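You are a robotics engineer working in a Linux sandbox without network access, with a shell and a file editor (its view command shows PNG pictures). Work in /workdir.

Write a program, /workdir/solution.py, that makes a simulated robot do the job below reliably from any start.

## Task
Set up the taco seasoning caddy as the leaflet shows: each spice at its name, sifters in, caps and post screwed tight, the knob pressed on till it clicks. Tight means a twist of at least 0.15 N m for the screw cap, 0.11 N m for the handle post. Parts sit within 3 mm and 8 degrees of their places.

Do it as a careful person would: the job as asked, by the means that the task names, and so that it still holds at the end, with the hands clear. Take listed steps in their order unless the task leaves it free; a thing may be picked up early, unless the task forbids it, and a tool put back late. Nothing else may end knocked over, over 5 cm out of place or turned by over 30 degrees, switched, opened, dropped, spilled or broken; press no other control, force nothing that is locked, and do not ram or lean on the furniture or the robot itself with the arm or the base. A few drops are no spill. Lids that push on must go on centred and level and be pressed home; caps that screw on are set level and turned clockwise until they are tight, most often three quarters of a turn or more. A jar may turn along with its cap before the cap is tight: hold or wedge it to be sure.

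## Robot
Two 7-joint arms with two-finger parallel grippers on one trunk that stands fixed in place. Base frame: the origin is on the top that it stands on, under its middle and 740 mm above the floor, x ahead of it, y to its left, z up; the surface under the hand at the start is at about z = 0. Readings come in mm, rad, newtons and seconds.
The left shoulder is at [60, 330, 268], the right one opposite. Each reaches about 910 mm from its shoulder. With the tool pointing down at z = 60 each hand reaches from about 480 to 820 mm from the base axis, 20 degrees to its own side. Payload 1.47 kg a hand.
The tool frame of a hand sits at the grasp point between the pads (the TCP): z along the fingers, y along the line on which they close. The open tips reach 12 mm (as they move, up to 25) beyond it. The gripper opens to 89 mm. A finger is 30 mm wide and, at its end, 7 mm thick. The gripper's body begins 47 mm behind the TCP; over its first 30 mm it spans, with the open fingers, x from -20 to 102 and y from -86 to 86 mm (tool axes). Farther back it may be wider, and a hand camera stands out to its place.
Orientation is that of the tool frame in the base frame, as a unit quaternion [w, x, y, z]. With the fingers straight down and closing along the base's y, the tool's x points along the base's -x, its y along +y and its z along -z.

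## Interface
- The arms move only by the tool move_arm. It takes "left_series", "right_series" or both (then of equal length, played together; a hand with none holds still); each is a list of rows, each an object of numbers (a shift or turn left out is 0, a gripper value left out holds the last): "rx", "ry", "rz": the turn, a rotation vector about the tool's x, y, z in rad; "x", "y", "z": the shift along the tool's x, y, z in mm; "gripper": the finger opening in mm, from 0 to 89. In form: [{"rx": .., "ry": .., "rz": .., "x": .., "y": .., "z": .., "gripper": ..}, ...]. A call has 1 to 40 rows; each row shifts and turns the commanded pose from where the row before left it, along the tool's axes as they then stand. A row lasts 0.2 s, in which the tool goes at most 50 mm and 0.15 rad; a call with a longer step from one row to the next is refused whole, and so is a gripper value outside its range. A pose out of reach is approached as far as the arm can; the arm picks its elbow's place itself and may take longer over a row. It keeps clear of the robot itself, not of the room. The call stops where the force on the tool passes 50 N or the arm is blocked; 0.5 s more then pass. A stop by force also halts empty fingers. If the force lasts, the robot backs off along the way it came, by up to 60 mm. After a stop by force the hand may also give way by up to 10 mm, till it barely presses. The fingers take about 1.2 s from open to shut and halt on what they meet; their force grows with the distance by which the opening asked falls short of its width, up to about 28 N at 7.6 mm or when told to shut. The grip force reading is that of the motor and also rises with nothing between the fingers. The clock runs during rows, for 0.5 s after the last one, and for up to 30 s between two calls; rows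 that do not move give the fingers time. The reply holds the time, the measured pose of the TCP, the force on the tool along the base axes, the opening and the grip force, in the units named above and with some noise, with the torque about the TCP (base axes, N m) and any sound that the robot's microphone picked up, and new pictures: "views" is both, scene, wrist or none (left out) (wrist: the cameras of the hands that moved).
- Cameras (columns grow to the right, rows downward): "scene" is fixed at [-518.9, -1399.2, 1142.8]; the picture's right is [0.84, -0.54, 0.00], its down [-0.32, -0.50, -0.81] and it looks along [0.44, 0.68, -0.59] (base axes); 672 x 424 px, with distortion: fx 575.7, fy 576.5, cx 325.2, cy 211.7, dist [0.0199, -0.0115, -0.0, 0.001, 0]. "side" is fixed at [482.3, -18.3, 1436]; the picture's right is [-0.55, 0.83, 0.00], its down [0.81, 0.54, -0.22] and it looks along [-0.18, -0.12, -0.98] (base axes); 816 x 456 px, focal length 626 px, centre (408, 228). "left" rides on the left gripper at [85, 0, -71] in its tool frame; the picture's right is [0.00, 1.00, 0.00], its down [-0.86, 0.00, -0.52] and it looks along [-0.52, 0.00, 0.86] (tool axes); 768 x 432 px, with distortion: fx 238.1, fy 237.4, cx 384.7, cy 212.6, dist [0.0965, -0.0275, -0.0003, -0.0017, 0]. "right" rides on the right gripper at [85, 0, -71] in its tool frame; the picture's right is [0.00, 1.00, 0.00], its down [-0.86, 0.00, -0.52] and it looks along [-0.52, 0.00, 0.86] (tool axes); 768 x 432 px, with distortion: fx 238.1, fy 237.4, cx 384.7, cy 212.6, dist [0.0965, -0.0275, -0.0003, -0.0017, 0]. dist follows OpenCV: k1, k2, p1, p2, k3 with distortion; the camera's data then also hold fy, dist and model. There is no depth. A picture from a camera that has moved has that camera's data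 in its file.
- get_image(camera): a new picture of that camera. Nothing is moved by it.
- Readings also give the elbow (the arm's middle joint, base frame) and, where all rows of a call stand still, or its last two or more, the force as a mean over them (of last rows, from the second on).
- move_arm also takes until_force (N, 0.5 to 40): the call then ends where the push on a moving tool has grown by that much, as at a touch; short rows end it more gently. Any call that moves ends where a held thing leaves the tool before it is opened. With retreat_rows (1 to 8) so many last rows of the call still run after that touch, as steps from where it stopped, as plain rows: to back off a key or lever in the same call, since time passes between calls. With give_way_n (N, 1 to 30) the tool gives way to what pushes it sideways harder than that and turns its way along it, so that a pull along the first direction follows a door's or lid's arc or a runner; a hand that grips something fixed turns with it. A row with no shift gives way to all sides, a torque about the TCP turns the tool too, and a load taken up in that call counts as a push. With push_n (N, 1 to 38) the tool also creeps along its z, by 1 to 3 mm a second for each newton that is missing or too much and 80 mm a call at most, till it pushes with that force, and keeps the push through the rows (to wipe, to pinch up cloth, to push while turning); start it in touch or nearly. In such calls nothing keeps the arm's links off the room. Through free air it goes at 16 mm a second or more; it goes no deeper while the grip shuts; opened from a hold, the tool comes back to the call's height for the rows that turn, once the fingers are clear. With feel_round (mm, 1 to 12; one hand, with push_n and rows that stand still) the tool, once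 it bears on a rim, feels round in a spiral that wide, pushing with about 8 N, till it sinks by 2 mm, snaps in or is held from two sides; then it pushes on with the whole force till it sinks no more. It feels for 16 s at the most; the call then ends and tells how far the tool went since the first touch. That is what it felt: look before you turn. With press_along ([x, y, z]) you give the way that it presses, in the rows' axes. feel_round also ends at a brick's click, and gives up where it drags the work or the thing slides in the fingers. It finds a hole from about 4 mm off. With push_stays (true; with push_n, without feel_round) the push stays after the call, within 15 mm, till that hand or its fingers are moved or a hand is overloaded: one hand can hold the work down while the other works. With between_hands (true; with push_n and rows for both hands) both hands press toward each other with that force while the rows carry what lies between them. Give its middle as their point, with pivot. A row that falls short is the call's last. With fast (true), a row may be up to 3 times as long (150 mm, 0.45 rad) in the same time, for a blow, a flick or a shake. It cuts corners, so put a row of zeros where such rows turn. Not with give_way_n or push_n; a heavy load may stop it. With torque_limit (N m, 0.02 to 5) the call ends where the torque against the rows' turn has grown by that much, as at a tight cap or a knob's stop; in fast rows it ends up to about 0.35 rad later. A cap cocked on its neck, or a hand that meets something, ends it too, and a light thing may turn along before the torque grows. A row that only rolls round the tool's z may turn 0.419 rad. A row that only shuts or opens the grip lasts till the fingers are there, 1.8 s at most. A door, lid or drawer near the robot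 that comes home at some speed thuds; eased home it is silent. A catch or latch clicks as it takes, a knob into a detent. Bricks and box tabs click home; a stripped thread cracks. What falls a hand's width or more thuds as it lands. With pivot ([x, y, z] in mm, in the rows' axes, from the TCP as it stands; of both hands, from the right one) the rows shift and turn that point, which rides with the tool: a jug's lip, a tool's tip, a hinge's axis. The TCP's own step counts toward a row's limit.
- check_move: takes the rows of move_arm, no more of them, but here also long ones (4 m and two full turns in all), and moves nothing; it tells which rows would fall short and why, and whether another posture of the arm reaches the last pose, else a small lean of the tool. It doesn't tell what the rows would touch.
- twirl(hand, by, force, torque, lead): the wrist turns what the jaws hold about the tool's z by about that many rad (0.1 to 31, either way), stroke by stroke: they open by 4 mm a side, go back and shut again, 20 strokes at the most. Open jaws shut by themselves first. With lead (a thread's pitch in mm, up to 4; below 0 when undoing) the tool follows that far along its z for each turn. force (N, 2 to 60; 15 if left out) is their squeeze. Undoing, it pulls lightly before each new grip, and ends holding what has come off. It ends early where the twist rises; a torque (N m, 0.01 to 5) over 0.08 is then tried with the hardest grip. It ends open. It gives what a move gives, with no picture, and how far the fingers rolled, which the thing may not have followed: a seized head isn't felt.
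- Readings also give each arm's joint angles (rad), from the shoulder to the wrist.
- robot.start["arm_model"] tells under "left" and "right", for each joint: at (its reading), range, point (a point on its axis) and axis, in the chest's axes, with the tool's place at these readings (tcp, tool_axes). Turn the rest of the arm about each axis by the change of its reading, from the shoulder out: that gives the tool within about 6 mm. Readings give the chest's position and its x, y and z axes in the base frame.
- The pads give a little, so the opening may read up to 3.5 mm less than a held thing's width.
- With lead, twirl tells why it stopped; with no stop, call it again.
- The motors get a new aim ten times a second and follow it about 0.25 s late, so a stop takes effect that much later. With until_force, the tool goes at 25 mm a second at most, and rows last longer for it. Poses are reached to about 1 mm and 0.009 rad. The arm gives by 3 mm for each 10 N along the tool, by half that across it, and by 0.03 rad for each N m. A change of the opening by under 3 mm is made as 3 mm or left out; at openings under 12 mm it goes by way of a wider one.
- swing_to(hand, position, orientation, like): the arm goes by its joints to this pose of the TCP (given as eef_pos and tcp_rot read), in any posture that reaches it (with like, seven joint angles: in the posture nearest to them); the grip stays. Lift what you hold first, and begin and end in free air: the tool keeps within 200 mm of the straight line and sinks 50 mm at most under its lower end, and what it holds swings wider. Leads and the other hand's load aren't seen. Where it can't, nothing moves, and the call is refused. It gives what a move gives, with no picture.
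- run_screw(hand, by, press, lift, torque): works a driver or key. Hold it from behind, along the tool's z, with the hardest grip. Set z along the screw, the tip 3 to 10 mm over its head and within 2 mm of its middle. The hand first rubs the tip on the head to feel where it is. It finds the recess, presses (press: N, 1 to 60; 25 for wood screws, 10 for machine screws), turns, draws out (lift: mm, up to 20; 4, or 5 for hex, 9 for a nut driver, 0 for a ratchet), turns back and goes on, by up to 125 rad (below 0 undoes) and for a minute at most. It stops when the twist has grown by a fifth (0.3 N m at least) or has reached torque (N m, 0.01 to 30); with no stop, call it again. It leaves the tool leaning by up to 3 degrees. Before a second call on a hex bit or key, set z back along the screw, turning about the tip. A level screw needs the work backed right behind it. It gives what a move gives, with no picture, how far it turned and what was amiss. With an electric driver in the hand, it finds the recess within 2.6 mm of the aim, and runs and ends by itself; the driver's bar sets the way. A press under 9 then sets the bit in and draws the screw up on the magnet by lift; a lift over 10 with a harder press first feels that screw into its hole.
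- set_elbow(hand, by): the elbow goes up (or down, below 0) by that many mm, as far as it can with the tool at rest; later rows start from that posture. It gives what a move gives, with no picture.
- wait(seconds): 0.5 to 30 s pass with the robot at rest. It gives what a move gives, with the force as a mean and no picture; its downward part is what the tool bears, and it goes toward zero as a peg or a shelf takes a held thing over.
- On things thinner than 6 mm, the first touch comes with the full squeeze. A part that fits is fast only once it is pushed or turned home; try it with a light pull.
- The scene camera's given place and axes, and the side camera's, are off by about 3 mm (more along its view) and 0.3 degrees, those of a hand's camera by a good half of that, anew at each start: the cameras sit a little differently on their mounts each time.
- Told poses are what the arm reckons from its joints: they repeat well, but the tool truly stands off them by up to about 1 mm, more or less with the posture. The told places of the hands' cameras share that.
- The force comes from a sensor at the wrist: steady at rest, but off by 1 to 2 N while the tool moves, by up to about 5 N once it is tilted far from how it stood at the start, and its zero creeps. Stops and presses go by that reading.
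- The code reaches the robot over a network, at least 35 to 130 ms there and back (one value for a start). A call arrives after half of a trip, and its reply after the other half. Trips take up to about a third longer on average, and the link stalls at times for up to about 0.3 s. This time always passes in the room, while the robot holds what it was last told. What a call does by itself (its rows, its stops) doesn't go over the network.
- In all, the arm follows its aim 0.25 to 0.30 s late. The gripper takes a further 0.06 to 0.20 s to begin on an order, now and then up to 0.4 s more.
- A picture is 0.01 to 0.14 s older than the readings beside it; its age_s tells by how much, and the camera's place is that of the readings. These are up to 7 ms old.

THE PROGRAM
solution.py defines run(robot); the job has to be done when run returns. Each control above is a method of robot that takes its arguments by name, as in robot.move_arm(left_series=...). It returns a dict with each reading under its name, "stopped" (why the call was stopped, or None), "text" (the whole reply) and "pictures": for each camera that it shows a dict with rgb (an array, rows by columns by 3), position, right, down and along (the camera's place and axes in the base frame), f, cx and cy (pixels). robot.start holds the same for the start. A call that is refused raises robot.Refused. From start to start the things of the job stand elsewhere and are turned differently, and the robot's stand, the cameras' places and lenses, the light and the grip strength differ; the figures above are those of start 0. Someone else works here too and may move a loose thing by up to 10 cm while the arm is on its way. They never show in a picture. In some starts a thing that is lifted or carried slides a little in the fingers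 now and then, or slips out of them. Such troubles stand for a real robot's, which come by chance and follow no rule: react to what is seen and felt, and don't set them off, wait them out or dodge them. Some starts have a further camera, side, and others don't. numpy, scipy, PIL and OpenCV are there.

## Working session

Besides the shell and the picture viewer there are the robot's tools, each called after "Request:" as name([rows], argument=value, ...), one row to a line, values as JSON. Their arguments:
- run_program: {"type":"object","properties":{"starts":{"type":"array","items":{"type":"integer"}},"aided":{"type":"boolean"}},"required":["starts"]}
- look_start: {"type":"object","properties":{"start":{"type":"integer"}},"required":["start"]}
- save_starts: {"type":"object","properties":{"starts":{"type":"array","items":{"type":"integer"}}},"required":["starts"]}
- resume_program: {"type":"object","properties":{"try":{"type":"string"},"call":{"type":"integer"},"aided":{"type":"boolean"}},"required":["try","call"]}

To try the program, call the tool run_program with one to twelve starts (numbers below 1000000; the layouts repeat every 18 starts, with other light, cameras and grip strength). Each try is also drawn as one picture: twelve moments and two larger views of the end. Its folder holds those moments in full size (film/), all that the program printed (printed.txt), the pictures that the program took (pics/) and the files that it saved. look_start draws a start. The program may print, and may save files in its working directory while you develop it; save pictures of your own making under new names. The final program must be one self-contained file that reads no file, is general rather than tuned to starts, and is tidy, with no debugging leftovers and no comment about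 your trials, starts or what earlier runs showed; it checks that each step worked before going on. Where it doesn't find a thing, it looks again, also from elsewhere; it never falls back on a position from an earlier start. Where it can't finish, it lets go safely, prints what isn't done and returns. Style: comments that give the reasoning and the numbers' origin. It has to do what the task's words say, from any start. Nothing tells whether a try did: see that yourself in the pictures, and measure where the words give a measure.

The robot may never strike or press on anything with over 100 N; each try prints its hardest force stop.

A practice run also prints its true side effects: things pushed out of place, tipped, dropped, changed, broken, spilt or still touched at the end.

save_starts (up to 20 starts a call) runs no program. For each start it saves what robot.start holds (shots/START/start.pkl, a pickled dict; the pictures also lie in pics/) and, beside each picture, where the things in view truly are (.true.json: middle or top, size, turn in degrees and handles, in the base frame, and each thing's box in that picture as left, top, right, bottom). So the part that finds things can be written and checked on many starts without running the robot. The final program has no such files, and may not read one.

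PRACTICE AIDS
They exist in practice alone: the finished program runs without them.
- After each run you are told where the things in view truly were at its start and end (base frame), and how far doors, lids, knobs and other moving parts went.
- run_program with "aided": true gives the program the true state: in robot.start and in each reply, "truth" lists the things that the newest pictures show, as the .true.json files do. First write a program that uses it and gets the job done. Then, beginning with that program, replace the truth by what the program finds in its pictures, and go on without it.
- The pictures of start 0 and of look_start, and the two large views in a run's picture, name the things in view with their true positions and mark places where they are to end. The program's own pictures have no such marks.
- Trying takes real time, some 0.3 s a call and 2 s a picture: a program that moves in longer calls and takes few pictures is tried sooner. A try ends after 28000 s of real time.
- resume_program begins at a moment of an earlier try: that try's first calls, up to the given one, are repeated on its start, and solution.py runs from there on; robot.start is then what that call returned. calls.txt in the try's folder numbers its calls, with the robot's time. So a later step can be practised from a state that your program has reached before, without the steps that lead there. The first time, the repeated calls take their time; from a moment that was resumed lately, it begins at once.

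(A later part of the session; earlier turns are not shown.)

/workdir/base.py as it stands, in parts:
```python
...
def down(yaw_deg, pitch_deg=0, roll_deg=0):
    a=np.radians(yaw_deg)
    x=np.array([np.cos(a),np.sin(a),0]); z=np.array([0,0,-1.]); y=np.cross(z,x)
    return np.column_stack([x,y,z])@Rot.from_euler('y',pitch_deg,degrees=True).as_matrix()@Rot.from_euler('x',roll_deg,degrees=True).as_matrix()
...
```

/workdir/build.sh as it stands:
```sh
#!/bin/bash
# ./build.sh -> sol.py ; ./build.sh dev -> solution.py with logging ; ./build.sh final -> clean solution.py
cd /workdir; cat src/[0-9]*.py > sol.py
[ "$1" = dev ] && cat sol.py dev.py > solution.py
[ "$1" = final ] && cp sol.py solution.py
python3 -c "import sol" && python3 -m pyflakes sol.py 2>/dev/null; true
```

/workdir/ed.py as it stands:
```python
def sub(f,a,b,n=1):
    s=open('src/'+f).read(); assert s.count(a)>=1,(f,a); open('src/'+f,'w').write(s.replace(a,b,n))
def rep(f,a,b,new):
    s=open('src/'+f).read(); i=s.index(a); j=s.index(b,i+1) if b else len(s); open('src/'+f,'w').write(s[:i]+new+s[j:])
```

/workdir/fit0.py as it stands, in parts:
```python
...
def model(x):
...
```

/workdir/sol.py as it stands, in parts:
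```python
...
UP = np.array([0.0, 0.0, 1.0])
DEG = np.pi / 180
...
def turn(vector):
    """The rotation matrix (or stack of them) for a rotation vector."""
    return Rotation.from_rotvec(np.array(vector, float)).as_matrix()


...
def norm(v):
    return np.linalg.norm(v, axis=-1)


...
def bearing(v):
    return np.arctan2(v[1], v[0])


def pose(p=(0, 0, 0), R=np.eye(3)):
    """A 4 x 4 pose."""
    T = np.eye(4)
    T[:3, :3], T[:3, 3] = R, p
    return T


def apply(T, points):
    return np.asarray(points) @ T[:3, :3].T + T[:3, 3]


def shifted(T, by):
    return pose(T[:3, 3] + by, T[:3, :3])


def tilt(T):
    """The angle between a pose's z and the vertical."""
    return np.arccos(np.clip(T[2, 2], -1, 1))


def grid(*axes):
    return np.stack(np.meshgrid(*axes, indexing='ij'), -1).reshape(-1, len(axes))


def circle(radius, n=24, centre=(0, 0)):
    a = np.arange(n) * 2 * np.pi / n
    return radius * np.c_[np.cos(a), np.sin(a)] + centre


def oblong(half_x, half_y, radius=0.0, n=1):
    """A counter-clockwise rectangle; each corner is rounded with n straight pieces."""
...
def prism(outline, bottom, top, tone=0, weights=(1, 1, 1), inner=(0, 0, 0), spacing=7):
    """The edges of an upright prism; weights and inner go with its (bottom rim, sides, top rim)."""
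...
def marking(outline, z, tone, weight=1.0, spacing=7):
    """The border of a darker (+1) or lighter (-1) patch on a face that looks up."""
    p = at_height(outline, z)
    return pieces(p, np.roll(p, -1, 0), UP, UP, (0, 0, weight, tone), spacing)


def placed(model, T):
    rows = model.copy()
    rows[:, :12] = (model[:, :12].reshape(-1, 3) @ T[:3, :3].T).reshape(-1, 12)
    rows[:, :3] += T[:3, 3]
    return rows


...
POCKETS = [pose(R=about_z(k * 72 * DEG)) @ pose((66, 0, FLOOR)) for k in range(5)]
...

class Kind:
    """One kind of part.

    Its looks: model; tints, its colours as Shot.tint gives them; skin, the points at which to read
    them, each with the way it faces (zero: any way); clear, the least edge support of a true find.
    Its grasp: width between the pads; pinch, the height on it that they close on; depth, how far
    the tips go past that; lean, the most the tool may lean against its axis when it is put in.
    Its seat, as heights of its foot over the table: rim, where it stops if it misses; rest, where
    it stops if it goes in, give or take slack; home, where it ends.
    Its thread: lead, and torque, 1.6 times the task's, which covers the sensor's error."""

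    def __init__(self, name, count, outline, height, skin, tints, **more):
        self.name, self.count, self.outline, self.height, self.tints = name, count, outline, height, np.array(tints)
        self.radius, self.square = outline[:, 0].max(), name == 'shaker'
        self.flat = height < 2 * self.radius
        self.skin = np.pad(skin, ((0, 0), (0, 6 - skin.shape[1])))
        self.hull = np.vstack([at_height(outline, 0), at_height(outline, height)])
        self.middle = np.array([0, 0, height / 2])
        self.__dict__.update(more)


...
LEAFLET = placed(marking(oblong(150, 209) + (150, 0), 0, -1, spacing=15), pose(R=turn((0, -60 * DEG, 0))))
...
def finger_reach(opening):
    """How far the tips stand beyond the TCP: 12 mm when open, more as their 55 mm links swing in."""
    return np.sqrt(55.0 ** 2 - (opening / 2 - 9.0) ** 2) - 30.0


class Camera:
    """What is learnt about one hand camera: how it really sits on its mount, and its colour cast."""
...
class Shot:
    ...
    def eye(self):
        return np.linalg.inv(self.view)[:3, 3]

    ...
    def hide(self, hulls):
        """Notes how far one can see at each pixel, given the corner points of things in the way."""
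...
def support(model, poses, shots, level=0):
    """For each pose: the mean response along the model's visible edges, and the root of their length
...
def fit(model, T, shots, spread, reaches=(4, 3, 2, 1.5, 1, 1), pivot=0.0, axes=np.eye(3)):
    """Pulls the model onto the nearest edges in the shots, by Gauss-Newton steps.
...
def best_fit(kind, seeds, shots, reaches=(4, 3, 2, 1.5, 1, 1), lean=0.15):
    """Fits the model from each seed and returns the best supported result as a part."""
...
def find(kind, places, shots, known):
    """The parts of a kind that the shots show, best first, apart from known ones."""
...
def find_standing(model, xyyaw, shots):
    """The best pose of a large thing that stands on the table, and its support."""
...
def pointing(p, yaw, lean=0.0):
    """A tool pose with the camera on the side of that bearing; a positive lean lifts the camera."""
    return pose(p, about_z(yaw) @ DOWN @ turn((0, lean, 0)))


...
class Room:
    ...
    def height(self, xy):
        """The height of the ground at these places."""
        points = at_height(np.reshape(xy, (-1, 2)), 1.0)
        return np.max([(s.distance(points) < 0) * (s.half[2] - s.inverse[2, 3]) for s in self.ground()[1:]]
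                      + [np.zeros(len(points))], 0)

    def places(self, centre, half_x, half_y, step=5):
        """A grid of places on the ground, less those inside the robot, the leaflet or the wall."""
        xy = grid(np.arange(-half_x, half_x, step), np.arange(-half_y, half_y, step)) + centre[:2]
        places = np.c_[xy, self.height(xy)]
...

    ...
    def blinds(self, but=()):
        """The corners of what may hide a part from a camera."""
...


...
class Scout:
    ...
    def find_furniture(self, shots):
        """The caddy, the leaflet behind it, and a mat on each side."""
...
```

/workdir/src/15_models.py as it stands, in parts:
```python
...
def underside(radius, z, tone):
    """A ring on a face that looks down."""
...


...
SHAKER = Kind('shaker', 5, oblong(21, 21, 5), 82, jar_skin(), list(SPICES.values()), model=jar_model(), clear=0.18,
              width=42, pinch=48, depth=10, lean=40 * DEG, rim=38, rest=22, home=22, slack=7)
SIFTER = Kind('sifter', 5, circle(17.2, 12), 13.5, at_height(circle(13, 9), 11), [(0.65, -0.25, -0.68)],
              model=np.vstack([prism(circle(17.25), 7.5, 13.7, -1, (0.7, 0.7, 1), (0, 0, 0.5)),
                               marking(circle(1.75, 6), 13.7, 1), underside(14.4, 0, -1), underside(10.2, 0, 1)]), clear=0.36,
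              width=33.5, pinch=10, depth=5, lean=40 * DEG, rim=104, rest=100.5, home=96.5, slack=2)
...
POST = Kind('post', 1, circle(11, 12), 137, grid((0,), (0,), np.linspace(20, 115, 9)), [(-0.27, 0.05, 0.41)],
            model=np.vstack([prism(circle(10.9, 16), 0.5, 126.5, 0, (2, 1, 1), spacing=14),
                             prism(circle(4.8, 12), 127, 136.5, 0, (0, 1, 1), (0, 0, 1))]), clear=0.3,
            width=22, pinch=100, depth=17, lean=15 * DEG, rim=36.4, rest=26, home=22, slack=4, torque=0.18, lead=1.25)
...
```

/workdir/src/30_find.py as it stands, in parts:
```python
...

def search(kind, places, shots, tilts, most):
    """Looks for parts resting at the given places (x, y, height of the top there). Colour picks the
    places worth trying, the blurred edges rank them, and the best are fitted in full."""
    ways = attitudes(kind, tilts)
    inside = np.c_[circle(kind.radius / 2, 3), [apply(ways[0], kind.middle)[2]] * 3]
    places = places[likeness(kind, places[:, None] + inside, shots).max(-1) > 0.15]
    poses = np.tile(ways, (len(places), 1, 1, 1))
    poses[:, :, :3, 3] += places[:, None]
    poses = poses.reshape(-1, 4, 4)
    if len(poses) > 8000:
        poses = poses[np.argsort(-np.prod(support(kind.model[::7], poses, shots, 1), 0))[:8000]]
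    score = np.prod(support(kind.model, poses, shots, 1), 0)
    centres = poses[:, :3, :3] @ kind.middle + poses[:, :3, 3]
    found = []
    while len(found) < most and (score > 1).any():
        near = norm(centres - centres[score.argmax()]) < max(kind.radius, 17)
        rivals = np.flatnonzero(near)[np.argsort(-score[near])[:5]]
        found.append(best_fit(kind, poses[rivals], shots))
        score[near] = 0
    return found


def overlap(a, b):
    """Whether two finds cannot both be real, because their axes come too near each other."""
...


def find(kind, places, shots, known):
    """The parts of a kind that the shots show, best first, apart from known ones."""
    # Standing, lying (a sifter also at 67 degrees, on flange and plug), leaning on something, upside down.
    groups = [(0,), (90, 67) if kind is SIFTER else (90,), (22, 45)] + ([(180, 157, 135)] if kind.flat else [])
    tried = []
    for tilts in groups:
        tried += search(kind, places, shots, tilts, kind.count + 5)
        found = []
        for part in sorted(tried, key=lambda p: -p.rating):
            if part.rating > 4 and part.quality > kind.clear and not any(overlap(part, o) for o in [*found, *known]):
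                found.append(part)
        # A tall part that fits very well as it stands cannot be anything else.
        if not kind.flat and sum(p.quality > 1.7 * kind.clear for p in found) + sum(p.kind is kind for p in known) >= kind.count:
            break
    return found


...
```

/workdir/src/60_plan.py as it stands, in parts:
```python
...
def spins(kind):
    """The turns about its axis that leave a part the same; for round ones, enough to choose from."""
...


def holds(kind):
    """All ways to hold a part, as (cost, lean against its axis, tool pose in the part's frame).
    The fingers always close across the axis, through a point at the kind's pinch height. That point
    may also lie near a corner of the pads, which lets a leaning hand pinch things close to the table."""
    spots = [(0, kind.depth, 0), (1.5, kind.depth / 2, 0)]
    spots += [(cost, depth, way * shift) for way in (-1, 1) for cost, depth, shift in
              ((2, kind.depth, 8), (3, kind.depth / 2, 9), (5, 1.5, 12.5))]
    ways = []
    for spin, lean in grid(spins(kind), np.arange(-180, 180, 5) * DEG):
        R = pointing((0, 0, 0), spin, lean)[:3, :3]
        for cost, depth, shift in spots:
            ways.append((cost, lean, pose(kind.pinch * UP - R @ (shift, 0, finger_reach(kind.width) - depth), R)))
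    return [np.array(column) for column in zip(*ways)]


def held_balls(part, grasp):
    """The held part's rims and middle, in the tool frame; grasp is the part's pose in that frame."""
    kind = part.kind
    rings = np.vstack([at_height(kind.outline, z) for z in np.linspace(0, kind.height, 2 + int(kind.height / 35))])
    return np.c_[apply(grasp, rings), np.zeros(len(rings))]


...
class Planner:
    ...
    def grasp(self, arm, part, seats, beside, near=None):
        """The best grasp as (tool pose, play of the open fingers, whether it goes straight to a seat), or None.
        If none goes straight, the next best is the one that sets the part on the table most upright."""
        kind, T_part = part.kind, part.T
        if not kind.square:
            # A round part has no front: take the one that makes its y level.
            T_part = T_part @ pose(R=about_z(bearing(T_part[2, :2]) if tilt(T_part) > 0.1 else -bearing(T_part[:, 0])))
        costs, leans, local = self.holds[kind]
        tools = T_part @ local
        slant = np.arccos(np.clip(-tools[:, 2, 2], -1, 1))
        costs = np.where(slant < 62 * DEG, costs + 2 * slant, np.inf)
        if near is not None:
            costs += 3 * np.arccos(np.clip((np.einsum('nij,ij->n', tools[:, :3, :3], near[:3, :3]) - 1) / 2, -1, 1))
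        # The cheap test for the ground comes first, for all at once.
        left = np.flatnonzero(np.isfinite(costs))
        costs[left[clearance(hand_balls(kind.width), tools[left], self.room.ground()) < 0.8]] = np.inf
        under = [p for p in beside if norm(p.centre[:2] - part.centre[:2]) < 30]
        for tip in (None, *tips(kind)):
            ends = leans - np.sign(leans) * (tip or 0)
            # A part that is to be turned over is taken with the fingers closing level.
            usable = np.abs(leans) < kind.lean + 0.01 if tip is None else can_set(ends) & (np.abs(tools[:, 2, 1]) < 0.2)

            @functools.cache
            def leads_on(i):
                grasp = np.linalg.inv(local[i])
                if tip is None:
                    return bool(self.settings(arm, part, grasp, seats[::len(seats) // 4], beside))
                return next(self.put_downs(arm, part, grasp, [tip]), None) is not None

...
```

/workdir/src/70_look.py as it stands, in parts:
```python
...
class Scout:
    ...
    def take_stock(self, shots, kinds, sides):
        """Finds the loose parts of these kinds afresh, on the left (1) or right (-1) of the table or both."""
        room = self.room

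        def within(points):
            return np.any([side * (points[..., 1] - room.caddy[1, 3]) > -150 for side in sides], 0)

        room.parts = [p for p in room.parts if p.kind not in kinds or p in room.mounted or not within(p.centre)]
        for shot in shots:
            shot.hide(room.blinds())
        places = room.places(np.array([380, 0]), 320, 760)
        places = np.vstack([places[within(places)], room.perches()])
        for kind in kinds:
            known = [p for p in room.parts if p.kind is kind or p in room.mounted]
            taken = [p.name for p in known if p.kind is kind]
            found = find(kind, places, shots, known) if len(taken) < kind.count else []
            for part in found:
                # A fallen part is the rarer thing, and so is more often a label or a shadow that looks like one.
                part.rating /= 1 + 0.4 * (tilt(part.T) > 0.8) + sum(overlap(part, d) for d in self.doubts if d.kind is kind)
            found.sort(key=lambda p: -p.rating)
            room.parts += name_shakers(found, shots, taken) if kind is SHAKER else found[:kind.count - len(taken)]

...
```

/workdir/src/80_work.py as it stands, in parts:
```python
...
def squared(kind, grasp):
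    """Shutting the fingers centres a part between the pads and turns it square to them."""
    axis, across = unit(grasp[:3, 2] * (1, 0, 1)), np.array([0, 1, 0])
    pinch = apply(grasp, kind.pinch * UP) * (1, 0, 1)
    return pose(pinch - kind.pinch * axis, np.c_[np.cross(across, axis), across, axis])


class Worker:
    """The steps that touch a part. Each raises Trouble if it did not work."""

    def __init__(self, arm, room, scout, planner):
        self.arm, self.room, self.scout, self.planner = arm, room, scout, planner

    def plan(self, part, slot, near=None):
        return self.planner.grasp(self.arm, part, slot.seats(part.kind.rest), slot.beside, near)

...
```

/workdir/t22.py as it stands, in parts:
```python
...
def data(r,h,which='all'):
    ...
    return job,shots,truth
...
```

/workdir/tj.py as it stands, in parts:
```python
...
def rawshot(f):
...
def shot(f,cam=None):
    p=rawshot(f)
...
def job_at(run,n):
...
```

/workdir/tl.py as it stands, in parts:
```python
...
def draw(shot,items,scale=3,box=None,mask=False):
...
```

View /workdir/tmp/a.png

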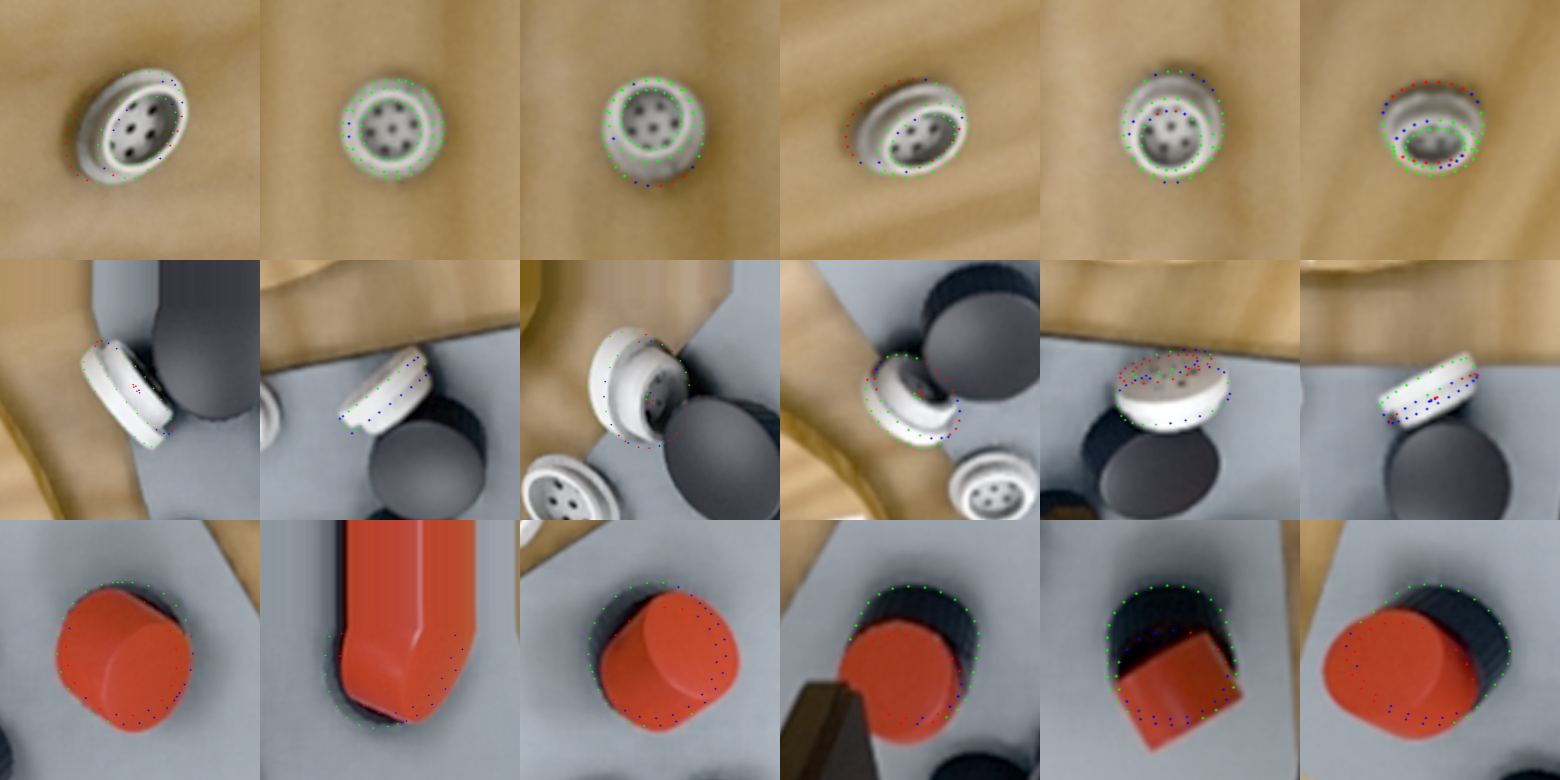

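```bash
cd /workdir; python3 - <<'E'
from ed import *
sub('15_models.py',"""              model=np.vstack([prism(circle(17.25), 7.5, 13.7, -1, (0.7, 0.7, 1), (0, 0, 0.5)),
                               marking(circle(1.75, 6), 13.7, 1), underside(14.4, 0, -1), underside(10.2, 0, 1)]), clear=0.36,""",
"""              model=np.vstack([prism(circle(17.25), 7.5, 13.7, -1, (0.7, 0.7, 1), (0, 0, 0.5)),
                               marking(circle(1.75, 6), 13.7, 1), underside(14.4, 0, -1), underside(10.2, 0, 1)]), clear=0.28,""")
rep('30_find.py',"    poses = np.tile(ways, (len(places), 1, 1, 1))","    score = np.prod(support(kind.model, poses, shots, 1), 0)",
"""    poses = np.zeros((0, 4, 4))
    for way in ways:
        there = np.tile(way, (len(places), 1, 1))
        there[:, :3, 3] += places
        if len(ways) * len(places) > 8000:      # a seventh of the edges does for a first sifting
            there = there[np.argsort(-np.prod(support(kind.model[::7], there, shots, 1), 0))[:8000 // len(ways)]]
        poses = np.concatenate([poses, there])
""")
sub('30_find.py',"""    # Standing, lying (a sifter also at 67 degrees, on flange and plug), leaning on something, upside down.
    groups = [(0,), (90, 67) if kind is SIFTER else (90,), (22, 45)] + ([(180, 157, 135)] if kind.flat else [])
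""","""    # Standing; lying, also with one end up (a sifter on flange and plug, the post on a rim); leaning; upside down.
    lying = {SIFTER: (90, 67), POST: (90, 80, 100)}.get(kind, (90,))
    groups = [(0,), lying, (22, 45)] + ([(180, 157, 135)] if kind.flat else [])
""")
sub('30_find.py',"search(kind, places, shots, tilts, kind.count + 5)","search(kind, places, shots, tilts, 10)")
sub('30_find.py',"def search(kind, places, shots, tilts, most):","def search(kind, places, shots, tilts):")
sub('30_find.py',"search(kind, places, shots, tilts, 10)","search(kind, places, shots, tilts)")
sub('30_find.py',"len(found) < most and","len(found) < 10 and")
sub('30_find.py',"and the best are fitted in full.","and the ten best are fitted in full.")
sub('70_look.py',"""                # A fallen part is the rarer thing, and so is more often a label or a shadow that looks like one.
                part.rating /= 1 + 0.4 * (tilt(part.T) > 0.8) + sum(overlap(part, d) for d in self.doubts if d.kind is kind)
            found.sort(key=lambda p: -p.rating)
""","""                part.rating /= 1 + sum(overlap(part, d) for d in self.doubts if d.kind is kind)
            # A fallen part is the rarer thing, and so is more often a label or a shadow that looks like one.
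            found = sorted((p for p in found if p.rating > 4), key=lambda p: -p.rating / (1 + 0.4 * (tilt(p.T) > 0.8)))
""")
# other places to pinch
rep('60_plan.py',"def holds(kind):","def held_balls",'''def holds(kind):
    """All ways to hold a part, as (cost, lean against its axis, whether it will do for putting the
    part in, tool pose in the part's frame). The fingers always close across the axis, through a point
    at the kind's pinch height. That point may also lie near a corner of the pads, which lets a leaning
    hand pinch things close to the table. A long part that is hemmed in may be taken by another end."""
    spots = [(0, kind.pinch, kind.depth, 0), (1.5, kind.pinch, kind.depth / 2, 0)]
    spots += [(cost, kind.pinch, depth, way * shift) for way in (-1, 1) for cost, depth, shift in
              ((2, kind.depth, 8), (3, kind.depth / 2, 9), (5, 1.5, 12.5))]
    spots += [(12, pinch, 6, 0) for pinch in {POST: (14, 60, 118), SHAKER: (18,)}.get(kind, ())]
    ways = []
    for spin, lean in grid(spins(kind), np.arange(-180, 180, 5) * DEG):
        R = pointing((0, 0, 0), spin, lean)[:3, :3]
        for cost, pinch, depth, shift in spots:
            ways.append((cost, lean, pinch == kind.pinch and abs(lean) < kind.lean + 0.01,
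                         pose(pinch * UP - R @ (shift, 0, finger_reach(kind.width) - depth), R)))
    return [np.array(column) for column in zip(*ways)]


''')
sub('60_plan.py',"costs, leans, local = self.holds[kind]","costs, leans, proper, local = self.holds[kind]")
sub('60_plan.py',"usable = np.abs(leans) < kind.lean + 0.01 if tip is None else","usable = proper if tip is None else")
rep('80_work.py',"    pinch = apply(grasp, kind.pinch * UP) * (1, 0, 1)","class Worker",'''    height = ((finger_reach(kind.width) - kind.depth) * UP - grasp[:3, 3]) @ grasp[:3, 2]
    pinch = apply(grasp, height * UP) * (1, 0, 1)
    return pose(pinch - height * axis, np.c_[np.cross(across, axis), across, axis])


''')
E
./build.sh; cat > t24.py <<'E'
from tj import *
run='runs/019_start27'
os.system('./lv.sh 019_start27 556 700 | head -20')
E
python3 t24.py; (OMP_NUM_THREADS=1 python3 t22.py all 2003 2004 > tmp/o1 2>&1 &  OMP_NUM_THREADS=1 python3 t22.py all 2008 2013 > tmp/o2 2>&1; wait); cat tmp/o1 tmp/o2
```

```text
[589 1282s] insert post foot at [-3.4 -4.3  3.6] (1.2s)
[595 1294s] seat inspect new post off [ 0.7  0.3 -2.9] tilt 1.1 q 0.03 rating 0.6 n 2 err [21.1 22.  46.6] handle tilt 79
[595 1294s] TROUBLE in inspect the post does not sit right
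[615 1315s] seat look_again new post off [ 3.5  2.3 -3.2] tilt 0.4 q 0.13 rating 2.1 n 2 err [24.3 25.  46.3] handle tilt 79
[615 1315s] take_stock post[324,-23,46]/79/r11. (38.4s)
[615 1315s] choose NONE (4.3s)
[660 1403s] take_stock post[324,-23,46]/80/r14. (128.6s)
[660 1403s] choose NONE (4.6s)
[660 1403s] TROUBLE in advance no post is to be found or grasped
[681 1458s] seat look_again new post off [ 5.4  1.8 -4.4] tilt 2.4 q 0.08 rating 1.3 n 2 err [24.2 23.3 45.1] handle tilt 79
[681 1458s] take_stock post[323,-23,45]/83/r11 knob[439,-415,11]/3/r9. (51.0s)
[681 1458s] choose NONE (4.6s)
2003 left 13 81s chil/90:ok(r29q50) cumi/90:ok(r32q54) papr/95:ok(r20q33) garl/0:ok(r16q34) oreg/84:ok(r21q39) hand/98:ok(r25q57)
2003 right 13 42s sift/0:ok(r21q67) sift/180:ok(r20q50) sift/0:ok(r23q71) sift/0:ok(r19q62) sift/0:ok(r21q65) scre/0:ok(r20q65) scre/0:ok(r21q68) scre/16:ok(r18q68) scre/180:ok(r15q61) scre/0:ok(r17q59) EXTRA[knob[203, -369, 17]/17 r16q69]
2004 left 13 119s chil/90:ok(r25q48) cumi/0:ok(r21q36) papr/98:ok(r22q39) garl/0:ok(r12q22) oreg/0:ok(r26q47) hand/90:ok(r29q62)
2004 right 13 40s sift/95:BAD[[379, -158, 24] d63] sift/180:ok(r19q49) sift/0:ok(r22q68) sift/0:ok(r23q69) sift/180:ok(r17q48) scre/0:ok(r12q41) scre/180:BAD[[442, -244, 19] d80] scre/180:ok(r20q62) scre/180:ok(r19q55) scre/180:ok(r18q66) EXTRA[sift[328, -65, 27]/6 r4q28] EXTRA[knob[442, -245, 39]/49 r23q77]
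2008 left 13 82s chil/0:ok(r20q44) cumi/0:ok(r24q49) papr/90:ok(r26q47) garl/98:ok(r20q37) oreg/90:ok(r21q43) hand/90:ok(r24q58)
2008 right 13 47s EXTRA[sift[432, -123, 14]/0 r24q74] EXTRA[sift[287, -271, 14]/1 r21q69] EXTRA[sift[138, -117, 6]/1 r20q66] EXTRA[sift[396, -260, 15]/177 r19q51] EXTRA[sift[433, -289, 12]/165 r14q45] EXTRA[cap[382, -165, 18]/1 r24q70] EXTRA[cap[373, -293, 16]/13 r19q61] EXTRA[cap[427, -192, 20]/179 r19q65] EXTRA[cap[197, -193, 21]/93 r16q56] EXTRA[cap[471, -347, 13]/179 r13q62] EXTRA[knob[192, -72, 11]/1 r18q67]
2013 left 13 77s chil/90:ok(r28q50) cumi/83:ok(r30q54) papr/90:ok(r23q39) garl/90:ok(r19q36) oreg/0:ok(r22q36) hand/90:ok(r27q66)
2013 right 13 52s sift/180:BAD[[318, -303, 7] d3 sift tilt162 r11q30] sift/0:ok(r22q66) sift/180:ok(r15q41) sift/0:ok(r20q67) sift/0:ok(r23q71) scre/90:ok(r19q68) scre/180:ok(r15q44) scre/165:ok(r18q61) scre/141:ok(r12q45) scre/180:ok(r17q59) EXTRA[knob[450, -210, 19]/90 r15q62]
```

```bash
cd /workdir; python3 - <<'E'
from ed import *
sub('70_look.py',"""            # A fallen part is the rarer thing, and so is more often a label or a shadow that looks like one.
            found = sorted((p for p in found if p.rating > 4), key=lambda p: -p.rating / (1 + 0.4 * (tilt(p.T) > 0.8)))
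""","""            found = [part for part in found if part.rating > 4]
            for part in found:
                # A fallen part is the rarer thing, and so is more often a label or a shadow that looks like one.
                part.rating /= 1 + 0.4 * (tilt(part.T) > 0.8)
            found.sort(key=lambda p: -p.rating)
""")
E
./build.sh; cat > t25.py <<'E'
from t22 import *
import sol
def plug(w):
    m=prism(circle(14.4),0,7.5,-1,(w,w,0),(1,0,0)); m[:24,8]-=0.5; m[:24,15]=1; return m
base=[marking(circle(1.75, 6), 13.7, 1), underside(10.2, 0, 1)]
fl=lambda tone,inner=(0,0,.5): prism(circle(17.25), 7.5, 13.7, tone, (0.7, 0.7, 1), inner)
models=dict(old=SIFTER.model, plug=np.vstack(base+[fl(-1),plug(.7)]), plug0=np.vstack(base+[fl(0),plug(.7)]), plug0i=np.vstack(base+[fl(0,(.5,0,.5)),plug(.7)]), old0=np.vstack(base+[fl(0),underside(14.4,0,-1)]))
D=[data(r,'right') for r in (2003,2004,2013)]
for name,m in models.items():
    SIFTER.model=m; out=[]
    for job,shots,truth in D:
        for s in shots: s.hide(job.room.blinds())
        for n,t in truth.items():
            if 'sift' not in n: continue
            c=np.array(t['centre'],float); pl=job.room.places(c,12,12)
            f=find(SIFTER,pl,shots,[])
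            out.append(f"{t['tilt']}:"+(f"{tilt(f[0].T)/DEG:.0f}/d{norm(f[0].centre-c):.1f}/q{f[0].quality*100:.0f}" if f else '--'))
    print(name,' '.join(out),flush=True)
E
python3 t25.py
```

```text
old 0:1/d0.6/q67 180:177/d1.1/q50 0:1/d1.4/q72 0:1/d1.1/q64 0:1/d0.4/q67 95:-- 180:178/d1.5/q49 0:1/d1.1/q68 0:1/d1.1/q69 180:177/d0.8/q48 180:180/d1.0/q33 0:1/d0.6/q66 180:178/d0.5/q42 0:2/d1.3/q67 0:1/d0.4/q70
plug 0:1/d0.6/q60 180:177/d1.1/q49 0:1/d1.3/q69 0:1/d1.2/q60 0:1/d0.4/q64 95:-- 180:178/d1.6/q49 0:1/d1.0/q62 0:2/d1.2/q63 180:176/d0.9/q47 180:180/d1.0/q32 0:1/d0.6/q62 180:178/d0.6/q41 0:1/d1.2/q59 0:1/d0.3/q68
plug0 0:0/d0.7/q61 180:175/d0.8/q53 0:1/d1.3/q68 0:1/d1.3/q60 0:1/d0.4/q65 95:-- 180:178/d1.2/q54 0:1/d1.0/q61 0:0/d1.0/q64 180:177/d0.7/q56 180:179/d1.2/q50 0:1/d0.6/q61 180:177/d0.5/q44 0:0/d1.2/q58 0:2/d0.4/q67
plug0i 0:0/d0.7/q61 180:175/d0.8/q54 0:1/d1.3/q68 0:1/d1.3/q60 0:1/d0.4/q65 95:89/d2.0/q29 180:178/d1.1/q55 0:1/d1.0/q61 0:0/d1.0/q64 180:178/d0.6/q57 180:179/d1.2/q51 0:1/d0.6/q61 180:177/d0.4/q43 0:0/d1.2/q58 0:2/d0.4/q67
old0 0:0/d0.6/q67 180:176/d0.8/q54 0:1/d1.4/q71 0:1/d1.3/q64 0:1/d0.4/q67 95:-- 180:178/d1.1/q55 0:1/d1.1/q67 0:1/d1.1/q70 180:177/d0.6/q56 180:179/d1.2/q50 0:1/d0.6/q65 180:177/d0.5/q45 0:2/d1.2/q66 0:1/d0.4/q69
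```

```bash
cd /workdir; cat > t26.py <<'E'
from t22 import *
def plug(w):
    m=prism(circle(14.4),0,7.5,-1,(w,w,0),(1,0,0)); m[:24,8]-=0.5; m[:24,15]=1; return m
base=[marking(circle(1.75, 6), 13.7, 1), underside(10.2, 0, 1)]
fl=lambda tone,inner=(0,0,.5): prism(circle(17.25), 7.5, 13.7, tone, (0.7, 0.7, 1), inner)
models=dict(old=SIFTER.model, plug0i=np.vstack(base+[fl(0,(.5,0,.5)),plug(.7)]), plugi=np.vstack(base+[fl(-1,(.5,0,.5)),plug(.7)]))
def inspections(kind):
    for run in sorted(glob.glob('runs/01[689]_start*')):
        if not os.path.exists(run+'/log.txt') or int(run.split('start')[1])>1000: continue
        fs=sorted(glob.glob(run+'/s[0-9]*.pkl')); name=None
        for l in open(run+'/log.txt'):
            m=re.search(r'== (?:\w+ of )?([A-Z]+)',l)
            if m: name=m.group(1)
            m=re.match(r'\[(\d+) \d+s\] seat inspect new (\w+)',l)
            if m and m.group(2)==kind: yield run,name,[f for f in fs if int(f[-8:-4])<=int(m.group(1))][-2:]
ang=dict(CHILLI=180,CUMIN=252,PAPRIKA=324,GARLIC=36,OREGANO=108)
def there(job,name,z): 
    return max((job.room.caddy@P for P in POCKETS),key=lambda T:np.cos(bearing(T[:,0])-ang[name]*DEG))@pose((0,0,z-22))
if __name__=='__main__':
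  for kind in ('shaker','sifter'):
    res={k:[] for k in models}
    for run,name,fs in inspections(kind):
        job,p=job_at(run,int(fs[-1][-8:-4])); shots=[shot(f) for f in fs]
        T=there(job,name,100.5)
        for s in shots: s.hide(job.room.blinds([q for q in job.room.parts if q.kind is SIFTER and norm((q.T-T)[:3,3])<20]))
        for k,m in models.items():
            SIFTER.model=m; f=best_fit(SIFTER,[T,shifted(T,-4*UP)],shots,lean=.05); res[k].append((f.quality,f.rating,(f.T-T)[2,3],name=='GARLIC'))
    for k,r in res.items():
        r=np.array(r); o=np.argsort(r[:,0]*(-1 if kind=='shaker' else 1))[:6]; print(kind,k,len(r),r[o].round(2).tolist())
E
python3 t26.py
```

```text
shaker old 50 [[0.22, 2.56, -5.33, 1.0], [0.2, 2.16, -3.43, 1.0], [0.17, 0.66, -3.81, 0.0], [0.17, 0.7, -2.32, 0.0], [0.17, 0.65, -3.44, 0.0], [0.16, 0.71, -0.7, 0.0]]
shaker plug0i 50 [[0.27, 1.31, -4.52, 0.0], [0.24, 0.97, -4.1, 0.0], [0.21, 1.04, -4.45, 0.0], [0.21, 0.91, -5.57, 0.0], [0.2, 2.42, -4.93, 1.0], [0.19, 1.03, -4.71, 0.0]]
shaker plugi 50 [[0.22, 2.74, -5.04, 1.0], [0.21, 2.43, -3.27, 1.0], [0.16, 0.71, -2.35, 0.0], [0.16, 0.75, -2.45, 0.0], [0.16, 1.59, -0.14, 1.0], [0.15, 0.63, -2.26, 0.0]]
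sifter old 35 [[0.57, 9.98, -3.53, 1.0], [0.62, 10.73, -3.25, 0.0], [0.63, 10.99, -0.08, 0.0], [0.63, 10.71, -4.0, 0.0], [0.64, 10.98, 0.14, 1.0], [0.64, 11.14, -3.62, 0.0]]
sifter plug0i 35 [[0.52, 9.85, -3.46, 1.0], [0.58, 11.11, -3.28, 1.0], [0.58, 10.96, -3.53, 0.0], [0.59, 10.94, 0.22, 1.0], [0.59, 10.95, -3.87, 0.0], [0.6, 11.46, 0.04, 1.0]]
sifter plugi 35 [[0.54, 10.12, -3.49, 1.0], [0.59, 10.95, 0.17, 1.0], [0.59, 11.06, -3.53, 0.0], [0.59, 10.89, -3.86, 0.0], [0.6, 11.44, 0.07, 1.0], [0.6, 11.37, -3.3, 1.0]]
```

```bash
cd /workdir; python3 - <<'E'
from ed import *
sub('15_models.py',"""class Kind:""",'''def sifter_model():
    """A flange with a hole in its middle, on a hollow plug. The plug shows only from 27 degrees or more
    off the axis, which is put in by tipping the normals at its rim downwards."""
    plug = prism(circle(14.4), 0, 7.5, -1, (0.7, 0.7, 0), (1, 0, 0))
    plug[:24, 8], plug[:24, 15] = -0.5, 1
    return np.vstack([prism(circle(17.25), 7.5, 13.7, 0, (0.7, 0.7, 1), (0.5, 0, 0.5)), plug,
                      marking(circle(1.75, 6), 13.7, 1), underside(10.2, 0, 1)])


class Kind:''')
sub('15_models.py',"""              model=np.vstack([prism(circle(17.25), 7.5, 13.7, -1, (0.7, 0.7, 1), (0, 0, 0.5)),
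                               marking(circle(1.75, 6), 13.7, 1), underside(14.4, 0, -1), underside(10.2, 0, 1)]), clear=0.28,""","""              model=sifter_model(), clear=0.28,""")
E
./build.sh; grep -h read_pockets runs/01[4689]*/log.txt | awk '{print $4,$5}' | sort -k2 -n | tr '\n' ' '; cat > t27.py <<'E'
from tj import *
import sol
old=sol.find_standing
def fs(m,x,shots):
    r=old(m,x,shots); print(f'{r[1]:.2f}',end=' '); return r
sol.find_standing=fs
for run in sorted(glob.glob('runs/01[689]_start*')):
    if not os.path.exists(run+'/log.txt'): continue
    f=sorted(glob.glob(run+'/s[0-9]*.pkl'))[:10]; job,p=job_at(run,int(f[-1][-8:-4])); print(run[5:],end=' ')
    job.scout.find_furniture([shot(x) for x in f]); print([(np.linalg.inv(m.inverse)[:2,3]-job.room.caddy[:2,3]).round().tolist() for m in job.room.mats.values()],(job.room.leaflet[:2,3]-job.room.caddy[:2,3]).round())
E
python3 t27.py
```

```text
True 0.69 True 0.7 True 0.71 True 0.71 True 0.71 True 0.71 True 0.71 True 0.71 True 0.71 True 0.72 True 0.72 True 0.72 True 0.72 True 0.73 True 0.73 True 0.73 True 0.73 True 0.74 True 0.74 016_start0 0.53 0.50 0.57 0.60 [[6.0, 264.0], [5.0, -265.0]] [188.  -7.]
016_start3 0.55 0.55 0.59 0.62 [[12.0, 273.0], [5.0, -265.0]] [186.  -1.]
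016_start5 0.56 0.56 0.64 0.63 [[5.0, 266.0], [5.0, -265.0]] [168.  -2.]
016_start7 0.46 0.42 0.43 0.56 [[5.0, 264.0], [5.0, -266.0]] [169. -28.]
016_start8 0.48 0.51 0.59 0.64 [[6.0, 263.0], [4.0, -264.0]] [185. -25.]
018_start0 0.53 0.50 0.58 0.60 [[6.0, 264.0], [5.0, -265.0]] [187.  -7.]
018_start1009 0.49 0.51 0.57 0.53 [[5.0, 265.0], [4.0, -264.0]] [188.  -0.]
018_start1010 0.59 0.60 0.61 0.53 [[4.0, 265.0], [5.0, -264.0]] [186.  -0.]
018_start1012 0.38 0.67 0.45 0.55 [[7.0, 264.0], [4.0, -264.0]] [180.  28.]
018_start1015 0.55 0.50 0.56 0.70 [[4.0, 265.0], [5.0, -265.0]] [170. -26.]
018_start3 0.57 0.57 0.61 0.62 [[12.0, 273.0], [5.0, -264.0]] [186.  -1.]
018_start8 0.47 0.49 0.59 0.66 [[6.0, 263.0], [4.0, -264.0]] [184. -25.]
019_start18 0.51 0.41 0.54 0.58 [[5.0, 265.0], [5.0, -265.0]] [188.  -6.]
019_start20 0.52 0.59 0.50 0.54 [[7.0, 265.0], [4.0, -265.0]] [186.   1.]
019_start2003 0.53 0.59 0.65 0.51 [[6.0, 264.0], [5.0, -265.0]] [166.  -4.]
019_start2004 0.59 0.61 0.76 0.63 [[19.0, 275.0], [5.0, -265.0]] [190.  -5.]
019_start2008 0.57 0.22 0.67 0.58 [[7.0, 279.0], [5.0, -265.0]] [ 208. -420.]
019_start2013 0.56 0.54 0.72 0.57 [[7.0, 267.0], [5.0, -264.0]] [177.  -8.]
019_start27 0.54 0.53 0.50 0.62 [[1.0, 274.0], [5.0, -265.0]] [186.  -0.]
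```

```bash
cd /workdir; cat > t28.py <<'E'
from tj import *
ims=[]
for run in ('runs/019_start2008','runs/019_start2004','runs/019_start27'):
    f=sorted(glob.glob(run+'/s[0-9]*.pkl'))[:10]; job,p=job_at(run,200); S=[shot(x) for x in f]
    m=job.room.mats[1]; T=np.linalg.inv(m.inverse); T[2,3]=0
    items=[(marking(oblong(*m.half[:2],12,2),7,0,spacing=10),T),(LEAFLET,job.room.leaflet)]
    print(run,job.room.leaflet[:2,3],job.room.caddy[:2,3],[s.p['hand'][0]+str(int(s.eye[1])) for s in S])
    s1=min(S,key=lambda s:norm(s.eye[:2]-T[:2,3])); s2=min(S,key=lambda s:abs(s.eye[1]-job.room.caddy[1,3]))
    ims.append(np.hstack([draw(s,items,1) for s in (s1,s2)]))
cv2.imwrite('tmp/a.png',np.vstack(ims))
E
python3 t28.py
```

```text
runs/019_start2008 [ 638.23134036 -399.39575039] [344.02188337 100.92987678] ['l589', 'l440', 'l290', 'l140', 'l-10', 'r-590', 'r-439', 'r-288', 'r-138', 'r10']
runs/019_start2004 [535.17808198  -4.61186971] [345.17804538   0.6239459 ] ['l590', 'l439', 'l290', 'l140', 'l-10', 'r-589', 'r-440', 'r-290', 'r-140', 'r9']
runs/019_start27 [531.34998368  -0.32294149] [345.13514326  -0.33837964] ['l588', 'l439', 'l289', 'l139', 'l-10', 'r-590', 'r-439', 'r-290', 'r-140', 'r9']
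```

View /workdir/tmp/a.png

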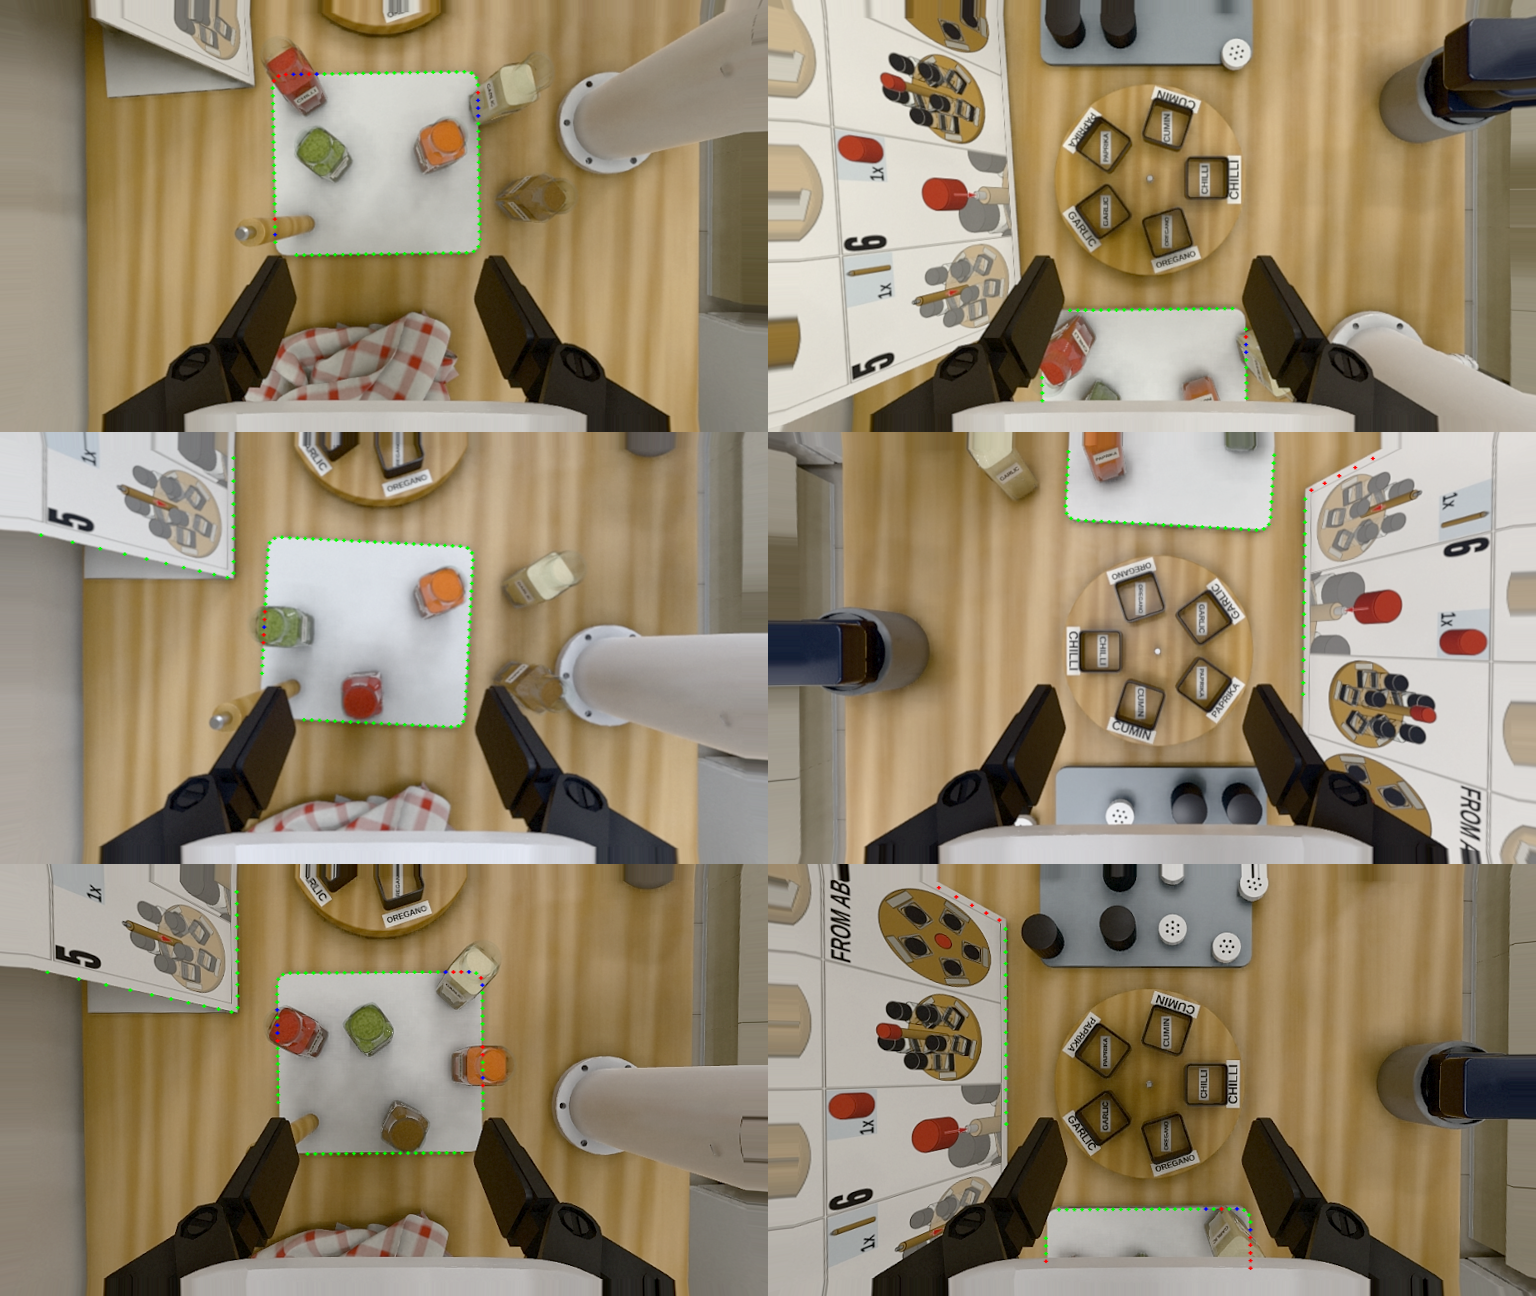

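```bash
cd /workdir; cat > t29.py <<'E'
from tj import *
def model(hw,ang,tone=-1): return placed(marking(oblong(150, hw) + (150, 0), 0, tone, spacing=15), pose(R=turn((0, -ang * DEG, 0))))
for run in sorted(glob.glob('runs/01[689]_start*')):
    if not os.path.exists(run+'/log.txt'): continue
    f=sorted(glob.glob(run+'/s[0-9]*.pkl'))[:10]; job,p=job_at(run,60); S=[shot(x) for x in f]
    cam={h:Camera() for h in ('left','right')}
    for x in sorted(glob.glob(run+'/s[0-9]*.pkl'))[:19]:
        q=rawshot(x); cam[q['hand']].mount=q['mount']
    for s in S: s.camera=cam[s.p['hand']]
    c=job.room.caddy[:2,3]
    T,q=find_standing(LEAFLET,grid(c[0]+np.arange(130,260,8),c[1]+np.arange(-120,121,8),np.arange(-20,21,4)*DEG),S)
    best=[]
    for hw in (205,209,213,217,221):
        for ang in (58,60,62,65):
            m=model(hw,ang); F=fit(m,T,S,(8,8,0,0,0,.1),(8,6,4,3,2,1))[0]; best.append((round(support(m,F[None],S)[0][0],2),hw,ang,(F[:2,3]-c).round().tolist(),round(bearing(F[:,0])/DEG,1)))
    print(run[5:],round(q,2),(T[:2,3]-c).round(),sorted(best)[::-1][:2])
E
python3 t29.py
```

```text
016_start0 0.52 [185.  -6.] [(np.float64(0.58), 209, 62, [186.0, -6.0], np.float64(0.7)), (np.float64(0.53), 209, 65, [186.0, -6.0], np.float64(0.5))]
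016_start3 0.58 [186.  -0.] [(np.float64(0.63), 209, 65, [186.0, 0.0], np.float64(-0.0)), (np.float64(0.6), 209, 62, [186.0, 0.0], np.float64(0.0))]
016_start5 0.52 [166.  -3.] [(np.float64(0.57), 205, 62, [166.0, 1.0], np.float64(-1.1)), (np.float64(0.52), 209, 62, [166.0, -3.0], np.float64(-0.9))]
016_start7 0.43 [170. -28.] [(np.float64(0.47), 209, 65, [171.0, -29.0], np.float64(3.3)), (np.float64(0.44), 205, 62, [170.0, -23.0], np.float64(3.4))]
016_start8 0.55 [185. -26.] [(np.float64(0.65), 209, 65, [185.0, -26.0], np.float64(4.4)), (np.float64(0.63), 209, 62, [185.0, -26.0], np.float64(4.5))]
018_start0 0.52 [185.  -6.] [(np.float64(0.59), 209, 62, [185.0, -6.0], np.float64(0.6)), (np.float64(0.55), 209, 65, [186.0, -6.0], np.float64(0.4))]
018_start1009 0.55 [187.   0.] [(np.float64(0.57), 209, 65, [188.0, 0.0], np.float64(0.1)), (np.float64(0.57), 209, 62, [188.0, 1.0], np.float64(0.1))]
018_start1010 0.6 [186.   1.] [(np.float64(0.66), 209, 65, [187.0, 1.0], np.float64(0.1)), (np.float64(0.66), 209, 62, [186.0, 1.0], np.float64(0.1))]
018_start1012 0.49 [180.  26.] [(np.float64(0.48), 209, 60, [180.0, 26.0], np.float64(2.1)), (np.float64(0.48), 209, 58, [180.0, 26.0], np.float64(2.0))]
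018_start1015 0.58 [171. -26.] [(np.float64(0.59), 209, 62, [171.0, -26.0], np.float64(3.3)), (np.float64(0.58), 209, 60, [171.0, -26.0], np.float64(3.3))]
018_start3 0.58 [186.  -0.] [(np.float64(0.64), 209, 65, [186.0, -0.0], np.float64(-0.1)), (np.float64(0.62), 209, 62, [186.0, -0.0], np.float64(-0.1))]
018_start8 0.57 [185. -25.] [(np.float64(0.65), 209, 65, [185.0, -26.0], np.float64(4.3)), (np.float64(0.64), 209, 62, [185.0, -26.0], np.float64(4.5))]
019_start18 0.48 [191.  -5.] [(np.float64(0.55), 209, 65, [191.0, -5.0], np.float64(0.7)), (np.float64(0.55), 209, 62, [191.0, -5.0], np.float64(0.8))]
019_start20 0.46 [185.   1.] [(np.float64(0.55), 209, 62, [185.0, 1.0], np.float64(-0.2)), (np.float64(0.52), 209, 65, [186.0, 1.0], np.float64(-0.3))]
019_start2003 0.56 [166.  -3.] [(np.float64(0.56), 209, 62, [166.0, -3.0], np.float64(-0.9)), (np.float64(0.56), 209, 60, [165.0, -3.0], np.float64(-0.6))]
019_start2004 0.61 [190.  -5.] [(np.float64(0.66), 209, 62, [190.0, -5.0], np.float64(-0.2)), (np.float64(0.65), 209, 65, [190.0, -5.0], np.float64(-0.3))]
019_start2008 0.62 [179. -33.] [(np.float64(0.69), 209, 62, [179.0, -32.0], np.float64(3.8)), (np.float64(0.63), 205, 62, [180.0, -37.0], np.float64(3.9))]
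019_start2013 0.56 [176.  -7.] [(np.float64(0.63), 209, 65, [177.0, -8.0], np.float64(-0.4)), (np.float64(0.61), 209, 62, [176.0, -7.0], np.float64(-0.4))]
019_start27 0.56 [187.  -0.] [(np.float64(0.65), 209, 65, [187.0, -0.0], np.float64(0.1)), (np.float64(0.65), 209, 62, [187.0, -0.0], np.float64(0.1))]
```

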